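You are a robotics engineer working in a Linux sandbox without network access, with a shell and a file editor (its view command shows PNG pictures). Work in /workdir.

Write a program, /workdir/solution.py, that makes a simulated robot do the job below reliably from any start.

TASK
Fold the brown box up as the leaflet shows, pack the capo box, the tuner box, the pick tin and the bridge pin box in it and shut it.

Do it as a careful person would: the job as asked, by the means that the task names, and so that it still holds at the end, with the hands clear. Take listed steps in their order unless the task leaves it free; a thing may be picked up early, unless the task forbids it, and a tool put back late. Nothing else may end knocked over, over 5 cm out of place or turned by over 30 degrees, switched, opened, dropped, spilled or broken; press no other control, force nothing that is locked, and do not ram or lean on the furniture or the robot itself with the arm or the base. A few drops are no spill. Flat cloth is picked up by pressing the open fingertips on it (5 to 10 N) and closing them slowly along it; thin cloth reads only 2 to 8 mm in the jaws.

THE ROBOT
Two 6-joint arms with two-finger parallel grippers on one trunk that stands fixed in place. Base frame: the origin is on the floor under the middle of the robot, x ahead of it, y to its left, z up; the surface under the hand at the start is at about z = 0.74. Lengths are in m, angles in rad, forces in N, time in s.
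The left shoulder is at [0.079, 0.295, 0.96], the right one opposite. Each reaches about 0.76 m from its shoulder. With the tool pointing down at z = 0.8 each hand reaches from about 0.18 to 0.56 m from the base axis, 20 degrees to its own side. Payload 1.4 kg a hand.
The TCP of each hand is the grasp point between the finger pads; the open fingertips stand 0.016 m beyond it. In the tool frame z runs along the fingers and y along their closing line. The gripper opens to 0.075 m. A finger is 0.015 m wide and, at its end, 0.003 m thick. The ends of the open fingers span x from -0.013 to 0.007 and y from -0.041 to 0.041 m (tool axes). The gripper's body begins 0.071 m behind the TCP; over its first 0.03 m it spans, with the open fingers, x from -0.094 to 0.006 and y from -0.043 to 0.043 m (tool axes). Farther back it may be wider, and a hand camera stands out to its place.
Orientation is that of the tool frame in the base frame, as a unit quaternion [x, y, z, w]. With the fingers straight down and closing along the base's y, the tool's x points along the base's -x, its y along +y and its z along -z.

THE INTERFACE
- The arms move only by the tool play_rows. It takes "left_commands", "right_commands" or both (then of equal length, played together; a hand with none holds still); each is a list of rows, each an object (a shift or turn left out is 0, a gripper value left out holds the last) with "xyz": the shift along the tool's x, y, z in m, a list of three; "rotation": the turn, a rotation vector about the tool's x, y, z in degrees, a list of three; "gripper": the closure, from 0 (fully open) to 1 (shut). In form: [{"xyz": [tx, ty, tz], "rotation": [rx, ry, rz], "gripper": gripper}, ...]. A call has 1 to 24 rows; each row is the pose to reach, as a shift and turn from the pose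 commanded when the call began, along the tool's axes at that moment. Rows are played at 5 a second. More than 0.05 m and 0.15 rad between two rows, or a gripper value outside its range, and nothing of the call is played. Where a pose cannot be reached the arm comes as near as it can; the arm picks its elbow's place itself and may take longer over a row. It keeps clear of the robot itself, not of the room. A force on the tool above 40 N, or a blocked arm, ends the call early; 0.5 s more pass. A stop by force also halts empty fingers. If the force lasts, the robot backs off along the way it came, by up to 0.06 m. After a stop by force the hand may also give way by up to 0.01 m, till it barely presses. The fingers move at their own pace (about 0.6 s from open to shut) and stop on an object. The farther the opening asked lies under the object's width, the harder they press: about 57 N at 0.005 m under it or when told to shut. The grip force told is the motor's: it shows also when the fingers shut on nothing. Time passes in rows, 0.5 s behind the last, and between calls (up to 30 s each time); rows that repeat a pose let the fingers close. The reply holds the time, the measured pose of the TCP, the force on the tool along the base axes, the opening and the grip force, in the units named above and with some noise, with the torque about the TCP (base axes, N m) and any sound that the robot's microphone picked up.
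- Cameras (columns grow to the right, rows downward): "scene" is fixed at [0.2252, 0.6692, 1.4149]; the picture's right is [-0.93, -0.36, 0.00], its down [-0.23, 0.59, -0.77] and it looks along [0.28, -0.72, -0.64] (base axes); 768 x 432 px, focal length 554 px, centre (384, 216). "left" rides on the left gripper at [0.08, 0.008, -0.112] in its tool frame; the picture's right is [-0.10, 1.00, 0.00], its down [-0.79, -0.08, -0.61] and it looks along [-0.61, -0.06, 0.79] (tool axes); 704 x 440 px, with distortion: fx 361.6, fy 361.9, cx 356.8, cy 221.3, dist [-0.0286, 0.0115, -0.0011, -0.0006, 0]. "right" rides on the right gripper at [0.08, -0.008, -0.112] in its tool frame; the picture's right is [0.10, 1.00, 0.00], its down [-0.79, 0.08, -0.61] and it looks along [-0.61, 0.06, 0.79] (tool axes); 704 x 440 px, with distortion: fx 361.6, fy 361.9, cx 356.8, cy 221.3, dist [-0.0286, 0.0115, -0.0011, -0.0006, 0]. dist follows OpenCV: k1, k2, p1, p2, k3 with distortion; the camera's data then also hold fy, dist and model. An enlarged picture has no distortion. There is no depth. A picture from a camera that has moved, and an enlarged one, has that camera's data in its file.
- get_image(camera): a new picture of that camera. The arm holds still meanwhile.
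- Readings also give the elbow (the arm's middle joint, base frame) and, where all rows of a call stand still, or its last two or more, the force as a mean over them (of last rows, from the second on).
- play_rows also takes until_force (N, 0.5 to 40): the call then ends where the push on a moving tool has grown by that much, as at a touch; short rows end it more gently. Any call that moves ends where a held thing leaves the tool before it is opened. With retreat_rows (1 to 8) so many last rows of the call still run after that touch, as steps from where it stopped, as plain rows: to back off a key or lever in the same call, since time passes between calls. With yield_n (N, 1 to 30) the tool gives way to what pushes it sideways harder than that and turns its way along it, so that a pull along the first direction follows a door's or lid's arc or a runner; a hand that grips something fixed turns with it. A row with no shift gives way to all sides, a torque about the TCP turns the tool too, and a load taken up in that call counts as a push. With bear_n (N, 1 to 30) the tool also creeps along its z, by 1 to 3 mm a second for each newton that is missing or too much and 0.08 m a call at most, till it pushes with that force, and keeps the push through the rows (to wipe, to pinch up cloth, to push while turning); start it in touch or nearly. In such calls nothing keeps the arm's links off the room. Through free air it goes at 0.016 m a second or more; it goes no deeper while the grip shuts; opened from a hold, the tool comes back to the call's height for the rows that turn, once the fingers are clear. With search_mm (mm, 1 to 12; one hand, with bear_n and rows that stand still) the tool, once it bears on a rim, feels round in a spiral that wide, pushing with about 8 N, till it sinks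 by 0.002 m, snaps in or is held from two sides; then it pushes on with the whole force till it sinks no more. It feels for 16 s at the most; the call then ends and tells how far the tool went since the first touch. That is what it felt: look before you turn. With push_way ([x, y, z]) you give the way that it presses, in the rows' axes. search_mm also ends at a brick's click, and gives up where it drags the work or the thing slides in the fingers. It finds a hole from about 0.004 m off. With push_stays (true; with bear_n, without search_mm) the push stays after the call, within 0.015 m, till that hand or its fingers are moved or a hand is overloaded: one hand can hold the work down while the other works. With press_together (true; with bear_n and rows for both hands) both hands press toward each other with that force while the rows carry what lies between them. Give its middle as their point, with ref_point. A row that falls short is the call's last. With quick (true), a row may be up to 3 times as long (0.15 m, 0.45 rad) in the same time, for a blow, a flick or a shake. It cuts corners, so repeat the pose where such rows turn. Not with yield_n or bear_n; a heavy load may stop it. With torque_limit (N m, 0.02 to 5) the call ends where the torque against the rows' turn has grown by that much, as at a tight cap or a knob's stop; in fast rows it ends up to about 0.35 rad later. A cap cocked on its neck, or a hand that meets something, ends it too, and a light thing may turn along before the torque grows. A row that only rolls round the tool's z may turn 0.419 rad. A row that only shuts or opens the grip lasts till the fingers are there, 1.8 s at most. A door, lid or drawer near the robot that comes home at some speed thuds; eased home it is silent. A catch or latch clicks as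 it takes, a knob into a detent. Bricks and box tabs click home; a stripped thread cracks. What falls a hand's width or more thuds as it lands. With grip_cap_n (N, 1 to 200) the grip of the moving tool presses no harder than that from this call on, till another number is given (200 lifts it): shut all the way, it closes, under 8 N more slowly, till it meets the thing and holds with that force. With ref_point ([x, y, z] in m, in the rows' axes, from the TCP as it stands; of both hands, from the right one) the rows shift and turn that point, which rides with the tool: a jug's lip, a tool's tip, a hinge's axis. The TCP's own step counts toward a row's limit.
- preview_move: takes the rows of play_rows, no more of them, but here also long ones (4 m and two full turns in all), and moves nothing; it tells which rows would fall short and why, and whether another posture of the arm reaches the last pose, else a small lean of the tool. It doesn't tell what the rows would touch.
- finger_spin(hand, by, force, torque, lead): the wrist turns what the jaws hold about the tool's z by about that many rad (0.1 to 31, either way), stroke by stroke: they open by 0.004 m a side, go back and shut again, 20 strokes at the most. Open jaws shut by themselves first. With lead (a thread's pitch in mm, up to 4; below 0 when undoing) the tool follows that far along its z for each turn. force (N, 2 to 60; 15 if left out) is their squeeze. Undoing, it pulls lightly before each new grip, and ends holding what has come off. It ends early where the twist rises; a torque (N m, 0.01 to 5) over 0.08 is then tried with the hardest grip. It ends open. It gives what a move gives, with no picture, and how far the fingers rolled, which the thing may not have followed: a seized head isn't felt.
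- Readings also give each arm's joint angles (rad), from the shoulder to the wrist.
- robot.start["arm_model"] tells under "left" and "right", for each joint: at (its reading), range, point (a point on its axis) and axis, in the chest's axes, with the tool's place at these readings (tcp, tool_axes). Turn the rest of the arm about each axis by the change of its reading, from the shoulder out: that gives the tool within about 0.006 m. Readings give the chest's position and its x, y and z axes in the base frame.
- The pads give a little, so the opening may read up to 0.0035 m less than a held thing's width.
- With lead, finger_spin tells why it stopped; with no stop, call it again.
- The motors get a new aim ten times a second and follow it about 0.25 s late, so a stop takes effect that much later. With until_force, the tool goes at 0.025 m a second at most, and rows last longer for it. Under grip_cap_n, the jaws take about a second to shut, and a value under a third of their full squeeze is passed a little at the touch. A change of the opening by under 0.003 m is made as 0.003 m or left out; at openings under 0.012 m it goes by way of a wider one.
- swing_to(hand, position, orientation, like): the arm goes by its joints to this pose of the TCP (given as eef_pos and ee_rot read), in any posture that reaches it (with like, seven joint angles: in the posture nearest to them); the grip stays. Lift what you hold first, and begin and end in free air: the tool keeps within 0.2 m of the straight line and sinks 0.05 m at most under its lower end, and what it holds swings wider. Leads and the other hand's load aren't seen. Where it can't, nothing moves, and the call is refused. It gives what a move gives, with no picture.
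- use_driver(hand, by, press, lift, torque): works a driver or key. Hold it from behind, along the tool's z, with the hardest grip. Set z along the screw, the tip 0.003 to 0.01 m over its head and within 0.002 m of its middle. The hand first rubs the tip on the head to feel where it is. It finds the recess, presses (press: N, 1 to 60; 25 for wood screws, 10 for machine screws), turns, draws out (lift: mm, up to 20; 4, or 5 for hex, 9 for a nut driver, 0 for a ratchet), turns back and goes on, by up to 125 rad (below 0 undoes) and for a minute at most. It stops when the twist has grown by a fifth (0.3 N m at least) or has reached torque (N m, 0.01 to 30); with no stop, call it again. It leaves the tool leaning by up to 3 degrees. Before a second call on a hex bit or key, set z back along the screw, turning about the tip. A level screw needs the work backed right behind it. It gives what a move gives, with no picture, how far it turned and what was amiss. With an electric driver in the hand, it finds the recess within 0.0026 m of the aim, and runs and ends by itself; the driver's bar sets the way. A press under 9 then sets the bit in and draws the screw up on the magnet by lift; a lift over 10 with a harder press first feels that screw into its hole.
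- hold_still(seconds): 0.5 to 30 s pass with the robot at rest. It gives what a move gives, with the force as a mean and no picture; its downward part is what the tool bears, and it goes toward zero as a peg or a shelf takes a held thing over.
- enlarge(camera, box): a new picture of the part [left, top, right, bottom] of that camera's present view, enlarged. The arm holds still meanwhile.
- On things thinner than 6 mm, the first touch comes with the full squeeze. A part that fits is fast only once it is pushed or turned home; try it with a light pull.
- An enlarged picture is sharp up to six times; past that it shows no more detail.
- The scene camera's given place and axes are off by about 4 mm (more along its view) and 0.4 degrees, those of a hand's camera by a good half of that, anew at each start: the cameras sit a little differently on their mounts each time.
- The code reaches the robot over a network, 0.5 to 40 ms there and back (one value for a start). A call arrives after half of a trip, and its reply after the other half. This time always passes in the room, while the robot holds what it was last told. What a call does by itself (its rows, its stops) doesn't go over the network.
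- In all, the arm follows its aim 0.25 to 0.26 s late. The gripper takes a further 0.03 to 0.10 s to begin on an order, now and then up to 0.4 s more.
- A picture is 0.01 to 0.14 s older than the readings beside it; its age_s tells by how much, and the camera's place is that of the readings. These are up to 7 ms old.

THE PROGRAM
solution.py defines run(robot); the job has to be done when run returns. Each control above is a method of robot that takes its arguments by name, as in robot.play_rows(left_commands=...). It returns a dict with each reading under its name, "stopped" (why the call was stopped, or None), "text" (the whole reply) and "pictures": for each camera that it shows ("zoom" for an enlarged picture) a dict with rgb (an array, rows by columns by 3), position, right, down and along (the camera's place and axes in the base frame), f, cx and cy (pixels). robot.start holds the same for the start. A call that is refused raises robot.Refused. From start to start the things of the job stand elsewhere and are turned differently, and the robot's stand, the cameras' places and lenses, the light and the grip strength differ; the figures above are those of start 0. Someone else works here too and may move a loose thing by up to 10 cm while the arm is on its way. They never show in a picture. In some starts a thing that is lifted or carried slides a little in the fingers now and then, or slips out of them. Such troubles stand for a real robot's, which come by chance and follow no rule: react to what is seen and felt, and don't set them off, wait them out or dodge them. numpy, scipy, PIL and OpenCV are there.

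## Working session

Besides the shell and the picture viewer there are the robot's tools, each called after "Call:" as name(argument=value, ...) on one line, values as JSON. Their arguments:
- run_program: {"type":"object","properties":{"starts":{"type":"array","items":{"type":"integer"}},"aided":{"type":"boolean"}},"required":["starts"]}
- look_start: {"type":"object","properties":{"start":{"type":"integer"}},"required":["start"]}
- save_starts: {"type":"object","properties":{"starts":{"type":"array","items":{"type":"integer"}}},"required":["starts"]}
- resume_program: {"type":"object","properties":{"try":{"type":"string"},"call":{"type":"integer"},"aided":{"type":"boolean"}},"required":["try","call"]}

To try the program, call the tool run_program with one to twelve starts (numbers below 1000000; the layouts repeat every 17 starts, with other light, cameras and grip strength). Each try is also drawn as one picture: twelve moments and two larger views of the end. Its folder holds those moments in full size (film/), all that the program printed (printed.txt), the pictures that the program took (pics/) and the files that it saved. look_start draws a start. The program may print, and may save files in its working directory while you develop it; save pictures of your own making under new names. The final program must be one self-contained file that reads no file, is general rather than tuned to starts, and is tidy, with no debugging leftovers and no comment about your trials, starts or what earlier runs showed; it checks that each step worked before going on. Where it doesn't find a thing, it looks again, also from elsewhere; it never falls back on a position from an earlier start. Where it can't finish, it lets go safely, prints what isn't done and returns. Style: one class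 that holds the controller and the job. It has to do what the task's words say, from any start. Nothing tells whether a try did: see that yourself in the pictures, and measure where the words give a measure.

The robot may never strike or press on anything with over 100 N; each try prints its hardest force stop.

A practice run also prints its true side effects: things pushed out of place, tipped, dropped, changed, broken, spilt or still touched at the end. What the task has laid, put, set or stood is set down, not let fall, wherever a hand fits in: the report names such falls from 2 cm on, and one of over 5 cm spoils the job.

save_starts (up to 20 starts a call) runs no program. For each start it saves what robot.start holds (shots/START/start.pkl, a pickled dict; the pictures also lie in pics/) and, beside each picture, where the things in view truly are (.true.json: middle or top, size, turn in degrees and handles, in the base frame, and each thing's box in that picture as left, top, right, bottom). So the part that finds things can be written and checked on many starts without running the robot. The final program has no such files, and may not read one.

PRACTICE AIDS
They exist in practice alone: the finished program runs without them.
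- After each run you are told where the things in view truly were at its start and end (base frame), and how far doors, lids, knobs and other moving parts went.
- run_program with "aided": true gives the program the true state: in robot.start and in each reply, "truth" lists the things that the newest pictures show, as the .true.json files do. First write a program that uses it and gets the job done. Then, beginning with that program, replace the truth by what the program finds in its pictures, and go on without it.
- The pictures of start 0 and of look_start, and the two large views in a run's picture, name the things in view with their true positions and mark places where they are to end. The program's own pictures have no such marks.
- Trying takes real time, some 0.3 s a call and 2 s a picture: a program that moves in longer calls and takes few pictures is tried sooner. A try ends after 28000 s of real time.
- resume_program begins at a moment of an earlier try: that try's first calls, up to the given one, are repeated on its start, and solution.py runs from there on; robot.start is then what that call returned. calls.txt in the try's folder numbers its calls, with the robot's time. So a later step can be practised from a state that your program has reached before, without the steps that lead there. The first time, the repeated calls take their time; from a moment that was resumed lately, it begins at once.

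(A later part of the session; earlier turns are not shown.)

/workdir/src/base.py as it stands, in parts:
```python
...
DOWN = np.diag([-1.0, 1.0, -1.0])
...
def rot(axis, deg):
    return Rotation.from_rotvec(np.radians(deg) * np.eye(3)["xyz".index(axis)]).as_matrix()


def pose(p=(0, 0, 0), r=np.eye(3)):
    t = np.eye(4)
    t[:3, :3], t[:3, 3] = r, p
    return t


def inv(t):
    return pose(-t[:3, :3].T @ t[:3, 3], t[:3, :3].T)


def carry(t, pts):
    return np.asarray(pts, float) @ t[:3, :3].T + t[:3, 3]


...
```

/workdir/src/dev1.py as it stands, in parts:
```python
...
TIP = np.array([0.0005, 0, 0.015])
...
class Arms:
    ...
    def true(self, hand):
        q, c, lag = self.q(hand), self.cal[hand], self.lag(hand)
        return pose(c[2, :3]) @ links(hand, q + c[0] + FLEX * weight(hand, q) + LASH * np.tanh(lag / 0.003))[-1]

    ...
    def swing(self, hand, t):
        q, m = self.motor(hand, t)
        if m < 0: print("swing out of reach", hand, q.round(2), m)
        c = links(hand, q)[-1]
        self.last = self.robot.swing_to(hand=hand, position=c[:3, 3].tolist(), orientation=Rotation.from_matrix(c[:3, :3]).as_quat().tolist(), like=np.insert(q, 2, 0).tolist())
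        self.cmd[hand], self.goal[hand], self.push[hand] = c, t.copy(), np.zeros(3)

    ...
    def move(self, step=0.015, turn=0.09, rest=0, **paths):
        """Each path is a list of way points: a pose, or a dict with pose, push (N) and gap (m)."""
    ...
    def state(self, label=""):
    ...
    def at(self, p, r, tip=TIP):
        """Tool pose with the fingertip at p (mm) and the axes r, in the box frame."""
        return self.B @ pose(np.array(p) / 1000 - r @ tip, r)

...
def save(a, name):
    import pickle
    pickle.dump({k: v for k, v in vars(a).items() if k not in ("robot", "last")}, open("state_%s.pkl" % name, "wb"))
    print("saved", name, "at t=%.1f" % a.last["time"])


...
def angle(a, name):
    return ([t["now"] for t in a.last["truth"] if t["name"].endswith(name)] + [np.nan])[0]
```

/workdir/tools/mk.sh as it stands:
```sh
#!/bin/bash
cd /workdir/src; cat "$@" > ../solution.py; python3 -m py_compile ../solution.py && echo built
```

Call:
resume_program(try="011_start0", call=17, aided=true)

```text
start 0: the program ran to its end; ended at 102 s after 34 calls; force stops 0; side effects: spares box is still touched; picture: runs/013_start0/film.png
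truly, at the start (base frame, m): brown box middle [0.412, 0.05, 0.741], turned -84.0 degrees; capo box middle [0.492, 0.26, 0.749], turned -39.0 degrees; brown box inside top [0.414, 0.05, 0.743], turned -84.0 degrees; tuner box middle [0.325, -0.184, 0.749], turned -121.0 degrees; pick tin middle [0.646, 0.278, 0.748], turned -124.0 degrees; bridge pin box middle [0.654, -0.116, 0.748], turned 15.0 degrees; brown box left front ear middle [0.306, 0.148, 0.741], turned to -0.0 degrees (shut 90.0, open 0.0); brown box left side middle [0.4, 0.159, 0.741], turned to 0.0 degrees (shut 90.0, open 0.0); brown box left back ear middle [0.491, 0.169, 0.741], turned to 0.0 degrees (shut 90.0, open 0.0); brown box front wall middle [0.321, 0.04, 0.741], turned to -0.0 degrees (shut 90.0, open 0.0); patch lead middle [0.353, -0.4, 0.743]; power lead middle [0.353, -0.488, 0.743]; brown box wall top middle [0.295, 0.037, 0.741], turned to -0.0 degrees (shut 90.0, open 0.0); brown box inner wall middle [0.27, 0.034, 0.741], turned to 0.0 degrees (shut 90.0, open 0.0); power lead middle [0.353, -0.312, 0.743]; brown box back wall middle [0.503, 0.06, 0.741], turned to -0.0 degrees (shut 90.0, open 0.0)
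truly, at the end (base frame, m): brown box middle [0.431, 0.042, 0.741], turned -96.0 degrees; capo box middle [0.492, 0.26, 0.749], turned -39.0 degrees; brown box inside top [0.433, 0.042, 0.743], turned -96.0 degrees; tuner box middle [0.325, -0.184, 0.749], turned -121.0 degrees; pick tin middle [0.646, 0.278, 0.748], turned -124.0 degrees; bridge pin box middle [0.654, -0.116, 0.748], turned 15.0 degrees; brown box left side middle [0.443, 0.15, 0.741], turned to 0.0 degrees (shut 90.0, open 0.0); brown box left front ear middle [0.349, 0.16, 0.745], turned to 7.4 degrees (shut 90.0, open 0.0); brown box front wall middle [0.34, 0.052, 0.742], turned to 0.0 degrees (shut 90.0, open 0.0); brown box right side middle [0.419, -0.067, 0.742], turned to 0.4 degrees (shut 90.0, open 0.0); brown box back wall middle [0.522, 0.032, 0.742], turned to 0.1 degrees (shut 90.0, open 0.0); brown box wall top middle [0.314, 0.054, 0.742], turned to -0.0 degrees (shut 90.0, open 0.0); brown box right front ear middle [0.326, -0.056, 0.742], turned to 0.0 degrees (shut 90.0, open 0.0); brown box right back ear middle [0.51, -0.076, 0.742], turned to 0.1 degrees (shut 90.0, open 0.0); brown box inner wall middle [0.289, 0.057, 0.742], turned to -0.0 degrees (shut 90.0, open 0.0); brown box left back ear middle [0.533, 0.14, 0.742], turned to 0.1 degrees (shut 90.0, open 0.0)
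truly, parts that move: brown box left front ear turns from 90 (shut) to 0 (open) degrees: -0 at the start, -0 to 16.7 on the way, 7.4 at the end; brown box left side turns from 90 (shut) to 0 (open) degrees: 0 at the start, 0 to 14.2 on the way, 0 at the end; brown box left back ear turns from 90 (shut) to 0 (open) degrees: 0 at the start, 0 to 0.1 on the way, 0.1 at the end; brown box front wall turns from 90 (shut) to 0 (open) degrees: -0 at the start, -0 to -0 on the way, 0 at the end; brown box wall top turns from 90 (shut) to 0 (open) degrees: -0 at the start, -0 to -0 on the way, -0 at the end; brown box inner wall turns from 90 (shut) to 0 (open) degrees: 0 at the start, 0 to 0 on the way, -0 at the end; brown box back wall turns from 90 (shut) to 0 (open) degrees: -0 at the start, -0 to 0.1 on the way, 0.1 at the end; brown box right side turns from 90 (shut) to 0 (open) degrees: 0 at the start, 0 to 0.4 on the way, 0.4 at the end
beside ear 6.4 side 0.1 [-114.8  140.1    2.4] [-1.3  0.2 -0.1]
under ear 6.4 side 0.1 [-112.5  136.4    1.3] [-1.5 13.8 17.9]
slide ear 6.4 side 0.1 [-103.6  128.5    2.3] [-3.6  4.2  7.1]
slide ear 12.3 side 0.8 [-96.1 125.5   2.6] [-4.3  4.2  6.4]
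slide ear 15.5 side 3.6 [-86.6 125.    2.5] [-6.4  1.9  4.8]
slide ear 11.8 side 4.6 [-70.6 126.9   2.8] [-8.1  1.5  4.4]
15 ear 14.3 side 4.7 [-38.6 128.3   3.3] [-7.1  2.  -0.7]
30 ear 14.2 side 6.5 [-36.7 127.8   5.1] [-4.1  3.4 -4. ]
45 ear 14.8 side 11.0 [-33.  126.7   8.9] [-3.4  3.9 -5.5]
60 ear 15.7 side 13.0 [-31.5 126.5  10.7] [-3.4  5.  -5. ]
75 ear 16.7 side 14.2 [-29.5 125.   12.1] [-3.7  6.2 -4.4]
off ear 7.4 side 0.0 [-12.1 143.   14.7] [ 0.9 -0.8 -0.7]
to 90 ear 7.4 side 0.0 [-3.8 90.8 30.5] [-0.9 -0.5 -0.6]
   back ear 7.4 side -0.0 [ -0.5 120.1   3.6] [ 0.8 -0.5  2.2]
    later 0.0
to 110 ear 7.4 side 0.0 [-1.2 80.6 32.8] [-2.5  1.6 -0.4]
   back ear 7.4 side 0.0 [ -2.1 117.2  15.2] [-0.7 -0.1  1.5]
    later 0.0
to 130 ear 7.4 side 0.0 [-2.2 68.8 31.3] [-1.8  0.9  1.4]
   back ear 7.4 side 0.0 [  1.8 108.9  26.2] [0.  0.1 2.1]
    later 0.0
to 150 ear 7.4 side 0.0 [-1.2 60.8 22.2] [-2.3  1.1  1.3]
   back ear 7.4 side 0.0 [  0.9 101.1  30.5] [ 0.5 -1.3  1.1]
    later 0.0
to 170 ear 7.4 side 0.0 [-2.3 55.1 12.8] [-3.   0.4  1.1]
   back ear 7.4 side 0.0 [ 1.7 89.4 31.3] [ 3.6 -0.1 -1.5]
    later 0.0
    later 0.0
 t=102 box [0.431, 0.042, 0.741] -96.0 tilt 0 ls=0 lfe=7 fw=0 rs=0 bw=0 wt=0 rfe=0 rbe=0 iw=0 lbe=0
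saved b at t=101.9
```

```bash
cd /workdir && cat > src/exp9.py <<'EOF'

def run(robot):
    np.set_printoptions(suppress=True, linewidth=150)
    a = Arms(robot)
    a.B = pose((0.412, 0.05, 0.74), rot("z", 6.2))
    ear = lambda: angle(a, "left front ear")
    RR = rot("y", -20) @ DOWN
    a.swing("right", a.at((20, -5, 60), RR))
    RL = rot("y", -8) @ rot("z", -90) @ DOWN
    tip = TIP + (0, -0.02, 0)
    a.swing("left", a.at((-131, 104, 50), RL, tip))
    a.move(right=dict(pose=a.at((20, -5, 15), RR)), left=dict(pose=a.at((-129, 104, 15), RL, tip), gap=0.04), rest=1)
    a.move(right=a.at((20, -5, 3), RR), left=a.at((-127, 104, 1), RL, tip), step=0.005, rest=1)
    a.move(right=dict(push=(0, 0, -25)), left=dict(push=(0, 0, -2)), rest=1)
    def tell(l, tip=TIP):
        p = carry(inv(a.B) @ a.true("left"), tip) * 1000
        print(l, "ear", ear(), "side", angle(a, "left side"), p.round(1), "slip %.1f" % (p[2] - 57.6 * np.sin(np.radians(ear()))), a.B[:3, :3].T.dot(a.last["left_force"]).round(1))
        return p
    N = 7
    a.move(left=dict(pose=a.at((-123.3, 104, 0), RL, tip), push=a.B[:3, :3] @ (N, 0, -2)), step=0.002, rest=1)
    tell("press", tip)
    def arc(ang, N, tilt):
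        c, s = np.cos(np.radians(ang)), np.sin(np.radians(ang))
        return dict(pose=a.at((-65.7 - 57.6 * c, 104, 57.6 * s), rot("y", -tilt) @ rot("z", -90) @ DOWN, tip), push=a.B[:3, :3] @ (N * c + 1.0 * s, 0, 1.0 * c - N * s))
    for ang in (5, 15, 25, 35, 45, 55):
        a.move(left=arc(ang, N, 8 - 0.4 * ang), step=0.003)
        p = tell(ang, tip)
        if p[2] - 57.6 * np.sin(np.radians(ear())) > 8: break
    a.move(left=dict(push=(0, 0, 0))); tell("eased", tip)
    a.move(left=a.at((-135, 104, 50), RL, tip)); tell("off", tip)
    RL = rot("y", -25) @ rot("z", -90) @ DOWN
    a.move(left=dict(pose=a.at((-135, 104, 40), RL), gap=0))
    a.move(left=a.at((-135, 104, 12), RL))
    def on(ang, r=40, off=3.5):
        c, s = np.cos(np.radians(ang)), np.sin(np.radians(ang))
        return a.at((-65.7 - r * c - off * s, 104, 1.4 + r * s - off * c), RL)
    if ear() > 20:
      for top in (70, 90, 110, 130, 150):
        a.move(left=[on(x) for x in range(int(ear()) // 10 * 10, top + 1, 10)], step=0.008, rest=1); tell("to %d" % top)
        if top == 110:
            a.last = robot.hold_still(seconds=10); tell("  held")
        a.move(left=[on(x) for x in range(top - 20, top - 41, -20)], step=0.015); tell("   back")
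        a.last = robot.hold_still(seconds=2); print("    later", ear())
    a.state()
    save(a, "a")
EOF
tools/mk.sh base.py dev1.py exp9.py
```

```text
built
```

Call:
run_program(starts=[0], aided=true)

```text
start 0: the program ran to its end; ended at 16 s after 11 calls; force stops 0; side effects: spares box is still touched; picture: runs/014_start0/film.png
truly, at the start (base frame, m): brown box middle [0.412, 0.05, 0.741], turned -84.0 degrees; capo box middle [0.492, 0.26, 0.749], turned -39.0 degrees; brown box inside top [0.414, 0.05, 0.743], turned -84.0 degrees; tuner box middle [0.325, -0.184, 0.749], turned -121.0 degrees; pick tin middle [0.646, 0.278, 0.748], turned -124.0 degrees; bridge pin box middle [0.654, -0.116, 0.748], turned 15.0 degrees; brown box left front ear middle [0.306, 0.148, 0.741], turned to -0.0 degrees (shut 90.0, open 0.0); brown box left side middle [0.4, 0.159, 0.741], turned to 0.0 degrees (shut 90.0, open 0.0); brown box left back ear middle [0.491, 0.169, 0.741], turned to 0.0 degrees (shut 90.0, open 0.0); brown box front wall middle [0.321, 0.04, 0.741], turned to -0.0 degrees (shut 90.0, open 0.0); patch lead middle [0.353, -0.4, 0.743]; power lead middle [0.353, -0.488, 0.743]; brown box wall top middle [0.295, 0.037, 0.741], turned to -0.0 degrees (shut 90.0, open 0.0); brown box inner wall middle [0.27, 0.034, 0.741], turned to 0.0 degrees (shut 90.0, open 0.0); power lead middle [0.353, -0.312, 0.743]; brown box back wall middle [0.503, 0.06, 0.741], turned to -0.0 degrees (shut 90.0, open 0.0)
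truly, at the end (base frame, m): brown box middle [0.412, 0.05, 0.741], turned -84.0 degrees; capo box middle [0.492, 0.26, 0.749], turned -39.0 degrees; brown box inside top [0.414, 0.05, 0.743], turned -84.0 degrees; tuner box middle [0.325, -0.184, 0.749], turned -121.0 degrees; pick tin middle [0.646, 0.278, 0.748], turned -124.0 degrees; bridge pin box middle [0.654, -0.116, 0.748], turned 15.0 degrees; brown box back wall middle [0.503, 0.06, 0.741], turned to 0.1 degrees (shut 90.0, open 0.0); brown box right side middle [0.424, -0.058, 0.742], turned to 0.1 degrees (shut 90.0, open 0.0); brown box front wall middle [0.321, 0.04, 0.741], turned to 0.0 degrees (shut 90.0, open 0.0); brown box left front ear middle [0.306, 0.148, 0.742], turned to -0.0 degrees (shut 90.0, open 0.0); brown box left side middle [0.4, 0.159, 0.741], turned to 0.1 degrees (shut 90.0, open 0.0); brown box wall top middle [0.295, 0.037, 0.742], turned to -0.0 degrees (shut 90.0, open 0.0); brown box right back ear middle [0.515, -0.048, 0.742], turned to 0.1 degrees (shut 90.0, open 0.0); brown box right front ear middle [0.331, -0.069, 0.742], turned to -0.0 degrees (shut 90.0, open 0.0); brown box left back ear middle [0.491, 0.169, 0.742], turned to 0.1 degrees (shut 90.0, open 0.0); brown box inner wall middle [0.27, 0.034, 0.742], turned to -0.0 degrees (shut 90.0, open 0.0)
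truly, parts that move: brown box left front ear turns from 90 (shut) to 0 (open) degrees: -0 at the start, -0 to -0 on the way, -0 at the end; brown box left side turns from 90 (shut) to 0 (open) degrees: 0 at the start, 0 to 0.1 on the way, 0.1 at the end; brown box left back ear turns from 90 (shut) to 0 (open) degrees: 0 at the start, 0 to 0.1 on the way, 0.1 at the end; brown box front wall turns from 90 (shut) to 0 (open) degrees: -0 at the start, -0 to -0 on the way, 0 at the end; brown box wall top turns from 90 (shut) to 0 (open) degrees: -0 at the start, -0 to -0 on the way, -0 at the end; brown box inner wall turns from 90 (shut) to 0 (open) degrees: 0 at the start, 0 to 0 on the way, -0 at the end; brown box back wall turns from 90 (shut) to 0 (open) degrees: -0 at the start, -0 to 0.1 on the way, 0.1 at the end; brown box right side turns from 90 (shut) to 0 (open) degrees: 0 at the start, 0 to 0.1 on the way, 0.1 at the end
press ear -0.0 side 0.0 [-77.3 156.4  72.4] slip 72.4 [-3.1  1.3  0.7]
5 ear -0.0 side 0.0 [-66.9 160.6  76.6] slip 76.6 [-1.7  1.1 -0.5]
eased ear -0.0 side 0.0 [-103.8  139.5   72.5] slip 72.5 [ 1.   0.4 -0.4]
off ear -0.0 side 0.1 [-115.5  133.   116.5] slip 116.5 [ 1.3  1.3 -1.8]
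 t=16 box [0.412, 0.05, 0.741] -84.0 tilt 0 bw=0 rs=0 fw=0 lfe=0 ls=0 wt=0 rbe=0 rfe=0 lbe=0 iw=0
saved a at t=16.2
```

```bash
cd /workdir; ls; ls src tools runs; cat src/base.py; cat src/dev1.py; cat src/exp9.py
```

```text
__pycache__
pics
runs
shots
solution.py
src
start0
tmp
tools
runs:
002_start1
003_start0
004_start0
005_start0
006_start0
007_start0
008_start0
009_start0
010_start0
011_start0
012_start0
013_start0
014_start0

src:
base.py
dev0.py
dev1.py
exp1.py
exp2.py
exp3.py
exp4.py
exp5.py
exp6.py
exp7.py
exp8.py
exp9.py

tools:
cal0.py
calfit.py
calfit2.py
flatfit.py
grip.py
leaf.py
mk.sh
mont.py
top.py
import numpy as np
import cv2
from scipy.spatial.transform import Rotation

SIDE = {"left": 1, "right": -1}
DOWN = np.diag([-1.0, 1.0, -1.0])
LIMITS = np.array([[-2.583, 3.019], [-1.536, 2.059], [0.035, 3.054], [-1.536, 1.536], [0.035, 3.107], [-2.059, 2.059]])


def rot(axis, deg):
    return Rotation.from_rotvec(np.radians(deg) * np.eye(3)["xyz".index(axis)]).as_matrix()


def pose(p=(0, 0, 0), r=np.eye(3)):
    t = np.eye(4)
    t[:3, :3], t[:3, 3] = r, p
    return t


def inv(t):
    return pose(-t[:3, :3].T @ t[:3, 3], t[:3, :3].T)


def carry(t, pts):
    return np.asarray(pts, float) @ t[:3, :3].T + t[:3, 3]


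def rotvec(r):
    return Rotation.from_matrix(r).as_rotvec()


def unit(v):
    v = np.asarray(v, float)
    return v / np.linalg.norm(v)


def blend(a, b, s):
    r = a[:3, :3] @ Rotation.from_rotvec(s * rotvec(a[:3, :3].T @ b[:3, :3])).as_matrix()
    return pose(a[:3, 3] + s * (b[:3, 3] - a[:3, 3]), r)


def aim(z, x):
    """Tool axes with the fingers along z and the camera's side as near to x as can be."""
    z = unit(z)
    y = unit(np.cross(z, x))
    return np.column_stack([np.cross(y, z), y, z])


def links(hand, q):
    """Frames of the arm's links (upper arm, forearm, wrist, hand, tool) for its six joint angles."""
    s, d = SIDE[hand], np.degrees(q)
    upper = pose((0.06, 0.3 * s, 0.96), rot("z", -s * d[0])) @ pose((0.02, 0, 0), rot("y", d[1]))
    fore = upper @ pose((0, 0, 0.264), rot("y", d[2] - 90))
    wrist = fore @ pose((0.245, 0, 0.06), rot("y", d[3] - 90))
    palm = wrist @ pose((0, 0, -0.074), rot("x", s * (d[4] - 90)))
    tool = palm @ pose(r=rot("z", s * d[5])) @ pose((-0.044, 0, -0.1663), DOWN)
    return upper, fore, wrist, palm, tool


def joints_for(hand, t):
    """Joint angles for a tool pose and the least margin (rad) to a limit; below 0 it is out of reach."""
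    s = SIDE[hand]
    w = carry(t, (-0.044, 0, -0.1663)) - (0.06, 0.3 * s, 0.96)
    az = np.arctan2(w[1], w[0])
    m = rot("z", -np.degrees(az)) @ t[:3, :3] @ DOWN
    pitch, yaw, roll = np.arctan2(m[0, 2], m[2, 2]), -np.arcsin(np.clip(m[1, 2], -1, 1)), np.arctan2(m[1, 0], m[1, 1])
    x, z = np.hypot(w[0], w[1]) - 0.02 + 0.074 * np.sin(pitch), w[2] + 0.074 * np.cos(pitch)
    a, b, d = 0.264, np.hypot(0.245, 0.06), np.hypot(x, z)
    c = (d * d - a * a - b * b) / (2 * a * b)
    bend = np.arccos(np.clip(c, -1, 1))
    shoulder = np.arctan2(x, z) - np.arctan2(b * np.sin(bend), a + b * np.cos(bend))
    elbow = bend + np.arctan2(0.06, 0.245)
    q = np.array([-s * az, shoulder, elbow, pitch + np.pi - shoulder - elbow, np.pi / 2 + s * yaw, s * roll])
    margin = min((q - LIMITS[:, 0]).min(), (LIMITS[:, 1] - q).min(), 5 * (a + b - 0.012 - d))
    return q, margin

STICK = np.radians([0.25, 1.1, 0.7, 0.6, 0.78, 0.42])
SAG = np.radians([0, 0.15, 0.03, 0, 0, 0])
LASH = np.radians([-0.17, -0.06, -0.02, -0.05, -0.04, -0.03])
FLEX = np.radians([0, 0.1, 0.05, 0.5, 0.4, 0])
GAIN = np.array([80, 80, 80, 10, 10, 10.0])
TIP = np.array([0.0005, 0, 0.015])
CAL0 = {'left': [[0.01275, -0.02509, 0.00631, 0.02494, 0.02654, -0.01897], [-5e-05, -0.00113, 0.00199, 0.00314, -0.00107, -0.00063], [0.00971, -0.0019, -0.00374, 0.0, -0.0, -0.0]], 'right': [[0.00687, -0.02951, 0.00623, -0.00826, 0.03288, -0.04183], [0.00081, -0.00036, -0.00152, 0.00329, -0.00371, -0.00402], [0.00022, 0.00516, -0.00303, -0.0, -0.0, 0.0]]}


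def axes(hand, q):
    """Points on the six joint axes and their directions."""
    s = SIDE[hand]
    upper, fore, wrist, palm, tool = links(hand, q)
    points = np.array([(0.06, 0.3 * s, 0.96), upper[:3, 3], fore[:3, 3], wrist[:3, 3], palm[:3, 3], palm[:3, 3]])
    return points, np.array([(0, 0, -s), upper[:3, 1], upper[:3, 1], upper[:3, 1], s * palm[:3, 0], s * palm[:3, 2]])


def jacobian(hand, q, point):
    points, dirs = axes(hand, q)
    return np.cross(dirs, point - points).T


def weight(hand, q):
    """Torque of the arm's own weight about each joint."""
    torque = np.zeros(6)
    parts = ((1.47, (0, 0, 0.13)), (0.98, (0.12, 0, 0.05)), (0.47, (0.03, 0, -0.05)), (0.4, (0, 0, 0)), (0.7, (-0.04, 0, -0.09)))
    points, dirs = axes(hand, q)
    for i, (frame, (mass, middle)) in enumerate(zip(links(hand, q), parts)):
        torque[:i + 2] -= 9.81 * mass * np.cross(dirs, carry(frame, middle) - points)[:i + 2, 2]
    return torque


class Arms:
    def __init__(self, robot):
        self.robot = robot
        self.last = robot.start
        self.cal = {h: np.array(CAL0[h]) for h in SIDE}
        self.cmd = {h: links(h, self.q(h))[-1] for h in SIDE}
        self.goal = {h: self.true(h) for h in SIDE}
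        self.push = {h: np.zeros(3) for h in SIDE}
        self.gap = {h: self.last[h + "_finger_gap"] for h in SIDE}
        self.extra = {h: np.zeros(6) for h in SIDE}

    def q(self, hand):
        return np.delete(np.array(self.last[hand + "_joint angles"]), 2)

    def lag(self, hand):
        return joints_for(hand, self.cmd[hand])[0] - self.q(hand)

    def true(self, hand):
        q, c, lag = self.q(hand), self.cal[hand], self.lag(hand)
        return pose(c[2, :3]) @ links(hand, q + c[0] + FLEX * weight(hand, q) + LASH * np.tanh(lag / 0.003))[-1]

    def motor(self, hand, t):
        c = self.cal[hand]
        q, margin = joints_for(hand, pose(-c[2, :3]) @ t)
        return q - c[0] - FLEX * weight(hand, q), margin

    def swing(self, hand, t):
        q, m = self.motor(hand, t)
        if m < 0: print("swing out of reach", hand, q.round(2), m)
        c = links(hand, q)[-1]
        self.last = self.robot.swing_to(hand=hand, position=c[:3, 3].tolist(), orientation=Rotation.from_matrix(c[:3, :3]).as_quat().tolist(), like=np.insert(q, 2, 0).tolist())
        self.cmd[hand], self.goal[hand], self.push[hand] = c, t.copy(), np.zeros(3)

    def play(self, rows, gaps=None, **options):
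        gaps, k = gaps or {}, 0
        while k < len(next(iter(rows.values()))):
            steps = [inv(r[k - 1] if k else self.cmd[h]) @ r[k] for h, r in rows.items()]
            if max(max(np.linalg.norm(d[:3, 3]) / 0.048, np.linalg.norm(rotvec(d[:3, :3])) / 0.147) for d in steps) < 1:
                k += 1
                continue
            for h, r in rows.items():
                r.insert(k, blend(r[k - 1] if k else self.cmd[h], r[k], 0.5))
            for g in gaps.values():
                g.insert(k, g[max(k - 1, 0)])
        for i in range(0, len(next(iter(rows.values()))), 24):
            call = {}
            for h in rows:
                ds = [inv(self.cmd[h]) @ t for t in rows[h][i:i + 24]]
                call[h + "_commands"] = [{"xyz": d[:3, 3].tolist(), "rotation": np.degrees(rotvec(d[:3, :3])).tolist()} for d in ds]
                if gaps and h in gaps:
                    for row, g in zip(call[h + "_commands"], gaps[h][i:i + 24]):
                        row["gripper"] = float(np.clip(1 - g / 0.075, 0, 1))
                self.cmd[h] = rows[h][i:i + 24][-1]
            self.last = self.robot.play_rows(**call, **options)
            if self.last["stopped"]:
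                print("  stopped:", self.last["stopped"])
                for h in rows:
                    self.cmd[h] = links(h, self.q(h))[-1]
                    self.goal[h] = self.true(h)
                return False
        return True

    def move(self, step=0.015, turn=0.09, rest=0, **paths):
        """Each path is a list of way points: a pose, or a dict with pose, push (N) and gap (m)."""
        states = {}
        for h, path in paths.items():
            states[h] = [dict(pose=self.goal[h], push=self.push[h], gap=self.gap[h])]
            for w in path if isinstance(path, list) else [path]:
                states[h].append({**states[h][-1], **(w if isinstance(w, dict) else {"pose": w})})
        legs = max(len(p) for p in states.values())
        states = {h: p + [p[-1]] * (legs - len(p)) for h, p in states.items()}
        fine = {h: [] for h in states}
        for i in range(legs - 1):
            n = 1
            for p in states.values():
                d = inv(p[i]["pose"]) @ p[i + 1]["pose"]
                n = max(n, np.linalg.norm(d[:3, 3]) / step, np.linalg.norm(rotvec(d[:3, :3])) / turn, np.linalg.norm(np.subtract(p[i]["push"], p[i + 1]["push"])) / 2, abs(p[i]["gap"] - p[i + 1]["gap"]) / 0.025)
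            n = int(np.ceil(n - 1e-6))
            for h, p in states.items():
                for s in np.arange(1, n + 1) / n:
                    fine[h].append((blend(p[i]["pose"], p[i + 1]["pose"], s), (1 - s) * np.array(p[i]["push"]) + s * np.array(p[i + 1]["push"]), (1 - s) * p[i]["gap"] + s * p[i + 1]["gap"]))
        rows, gaps = {}, {}
        for h, way in fine.items():
            rows[h], before, lead, worst = [], self.q(h), np.zeros(6), 1
            for t, push, gap in way:
                q, margin = self.motor(h, t)
                worst = min(worst, margin)
                d = q - before
                lead = np.where(abs(d) > 0.0015, np.sign(d), 0.5 * lead)
                before = np.where(abs(d) > 0.0015, q, before)
                bend = jacobian(h, q, carry(t, TIP)).T @ push / GAIN
                rows[h].append(links(h, q + bend - SAG + lead * (0.9 * STICK - LASH))[-1])
            if worst < 0: print("  !! out of reach", h, round(worst, 3))
            rows[h] += [links(h, q + bend - SAG + 0.6 * lead * STICK)[-1]] * rest
            if way[-1][2] != self.gap[h] or way[0][2] != self.gap[h]:
                gaps[h] = [w[2] for w in way] + [way[-1][2]] * rest
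            self.goal[h], self.push[h], self.gap[h] = way[-1]
        return self.play(rows, gaps)

    def settle(self, *hands, tol=0.0008):
        for i in range(4):
            off = [h for h in hands if np.linalg.norm(carry(self.true(h), TIP) - carry(self.goal[h], TIP)) > tol]
            if not off: break
            self.move(**{h: {} for h in off}, rest=0)
        return i

    def tell(self, hand, label=""):
        t = inv(self.B) @ self.true(hand)
        e = carry(t, TIP) - carry(inv(self.B) @ self.goal[hand], TIP)
        print("%s %s tip %s err %s lag %s F %s" % (label, hand[0], (carry(t, TIP) * 1000).round(1), (e * 1000).round(1), np.degrees(self.lag(hand)).round(1), self.last[hand + "_force"]))

    def state(self, label=""):
        out = []
        for t in self.last.get("truth", []):
            if t["name"] == "brown box":
                out.append("box %s %s tilt %s" % (t["centre"], t["yaw"], t["tilt"]))
            elif "now" in t:
                out.append("%s=%d" % ("".join(w[0] for w in t["name"].split()[2:]), t["now"]))
        print(label, "t=%.0f" % self.last["time"], " ".join(out))

    def at(self, p, r, tip=TIP):
        """Tool pose with the fingertip at p (mm) and the axes r, in the box frame."""
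        return self.B @ pose(np.array(p) / 1000 - r @ tip, r)

    def zoom(self, p=(0, 0, 20), w=300):
        c = self.robot.start["pictures"]["scene"] if "scene" in self.robot.start["pictures"] else SCENE0
        d = carry(self.B, np.array(p) / 1000) - c["position"]; z = d @ c["along"]
        x, y = c["cx"] + c["f"] * (d @ c["right"]) / z, c["cy"] + c["f"] * (d @ c["down"]) / z
        x, y = np.clip(x, w / 2, 768 - w / 2), np.clip(y, w * .28, 432 - w * .28)
        self.last = {**self.last, **self.robot.enlarge(camera="scene", box=[int(x - w / 2), int(y - w * .28), int(x + w / 2), int(y + w * .28)])}

SCENE0 = {"position": np.array([0.2252, 0.6692, 1.4149]), "right": np.array([-0.9328, -0.3603, 0.0]), "down": np.array([-0.2297, 0.5947, -0.7705]), "along": np.array([0.2776, -0.7187, -0.6375]), "f": 553.6, "cx": 384.0, "cy": 216.0}


def save(a, name):
    import pickle
    pickle.dump({k: v for k, v in vars(a).items() if k not in ("robot", "last")}, open("state_%s.pkl" % name, "wb"))
    print("saved", name, "at t=%.1f" % a.last["time"])


def load(a, path):
    import pickle
    vars(a).update(pickle.load(open("/workdir/runs/" + path, "rb")))


def angle(a, name):
    return ([t["now"] for t in a.last["truth"] if t["name"].endswith(name)] + [np.nan])[0]


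def run(robot):
    np.set_printoptions(suppress=True, linewidth=150)
    a = Arms(robot)
    a.B = pose((0.412, 0.05, 0.74), rot("z", 6.2))
    ear = lambda: angle(a, "left front ear")
    RR = rot("y", -20) @ DOWN
    a.swing("right", a.at((20, -5, 60), RR))
    RL = rot("y", -8) @ rot("z", -90) @ DOWN
    tip = TIP + (0, -0.02, 0)
    a.swing("left", a.at((-131, 104, 50), RL, tip))
    a.move(right=dict(pose=a.at((20, -5, 15), RR)), left=dict(pose=a.at((-129, 104, 15), RL, tip), gap=0.04), rest=1)
    a.move(right=a.at((20, -5, 3), RR), left=a.at((-127, 104, 1), RL, tip), step=0.005, rest=1)
    a.move(right=dict(push=(0, 0, -25)), left=dict(push=(0, 0, -2)), rest=1)
    def tell(l, tip=TIP):
        p = carry(inv(a.B) @ a.true("left"), tip) * 1000
        print(l, "ear", ear(), "side", angle(a, "left side"), p.round(1), "slip %.1f" % (p[2] - 57.6 * np.sin(np.radians(ear()))), a.B[:3, :3].T.dot(a.last["left_force"]).round(1))
        return p
    N = 7
    a.move(left=dict(pose=a.at((-123.3, 104, 0), RL, tip), push=a.B[:3, :3] @ (N, 0, -2)), step=0.002, rest=1)
    tell("press", tip)
    def arc(ang, N, tilt):
        c, s = np.cos(np.radians(ang)), np.sin(np.radians(ang))
        return dict(pose=a.at((-65.7 - 57.6 * c, 104, 57.6 * s), rot("y", -tilt) @ rot("z", -90) @ DOWN, tip), push=a.B[:3, :3] @ (N * c + 1.0 * s, 0, 1.0 * c - N * s))
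    for ang in (5, 15, 25, 35, 45, 55):
        a.move(left=arc(ang, N, 8 - 0.4 * ang), step=0.003)
        p = tell(ang, tip)
        if p[2] - 57.6 * np.sin(np.radians(ear())) > 8: break
    a.move(left=dict(push=(0, 0, 0))); tell("eased", tip)
    a.move(left=a.at((-135, 104, 50), RL, tip)); tell("off", tip)
    RL = rot("y", -25) @ rot("z", -90) @ DOWN
    a.move(left=dict(pose=a.at((-135, 104, 40), RL), gap=0))
    a.move(left=a.at((-135, 104, 12), RL))
    def on(ang, r=40, off=3.5):
        c, s = np.cos(np.radians(ang)), np.sin(np.radians(ang))
        return a.at((-65.7 - r * c - off * s, 104, 1.4 + r * s - off * c), RL)
    if ear() > 20:
      for top in (70, 90, 110, 130, 150):
        a.move(left=[on(x) for x in range(int(ear()) // 10 * 10, top + 1, 10)], step=0.008, rest=1); tell("to %d" % top)
        if top == 110:
            a.last = robot.hold_still(seconds=10); tell("  held")
        a.move(left=[on(x) for x in range(top - 20, top - 41, -20)], step=0.015); tell("   back")
        a.last = robot.hold_still(seconds=2); print("    later", ear())
    a.state()
    save(a, "a")
```

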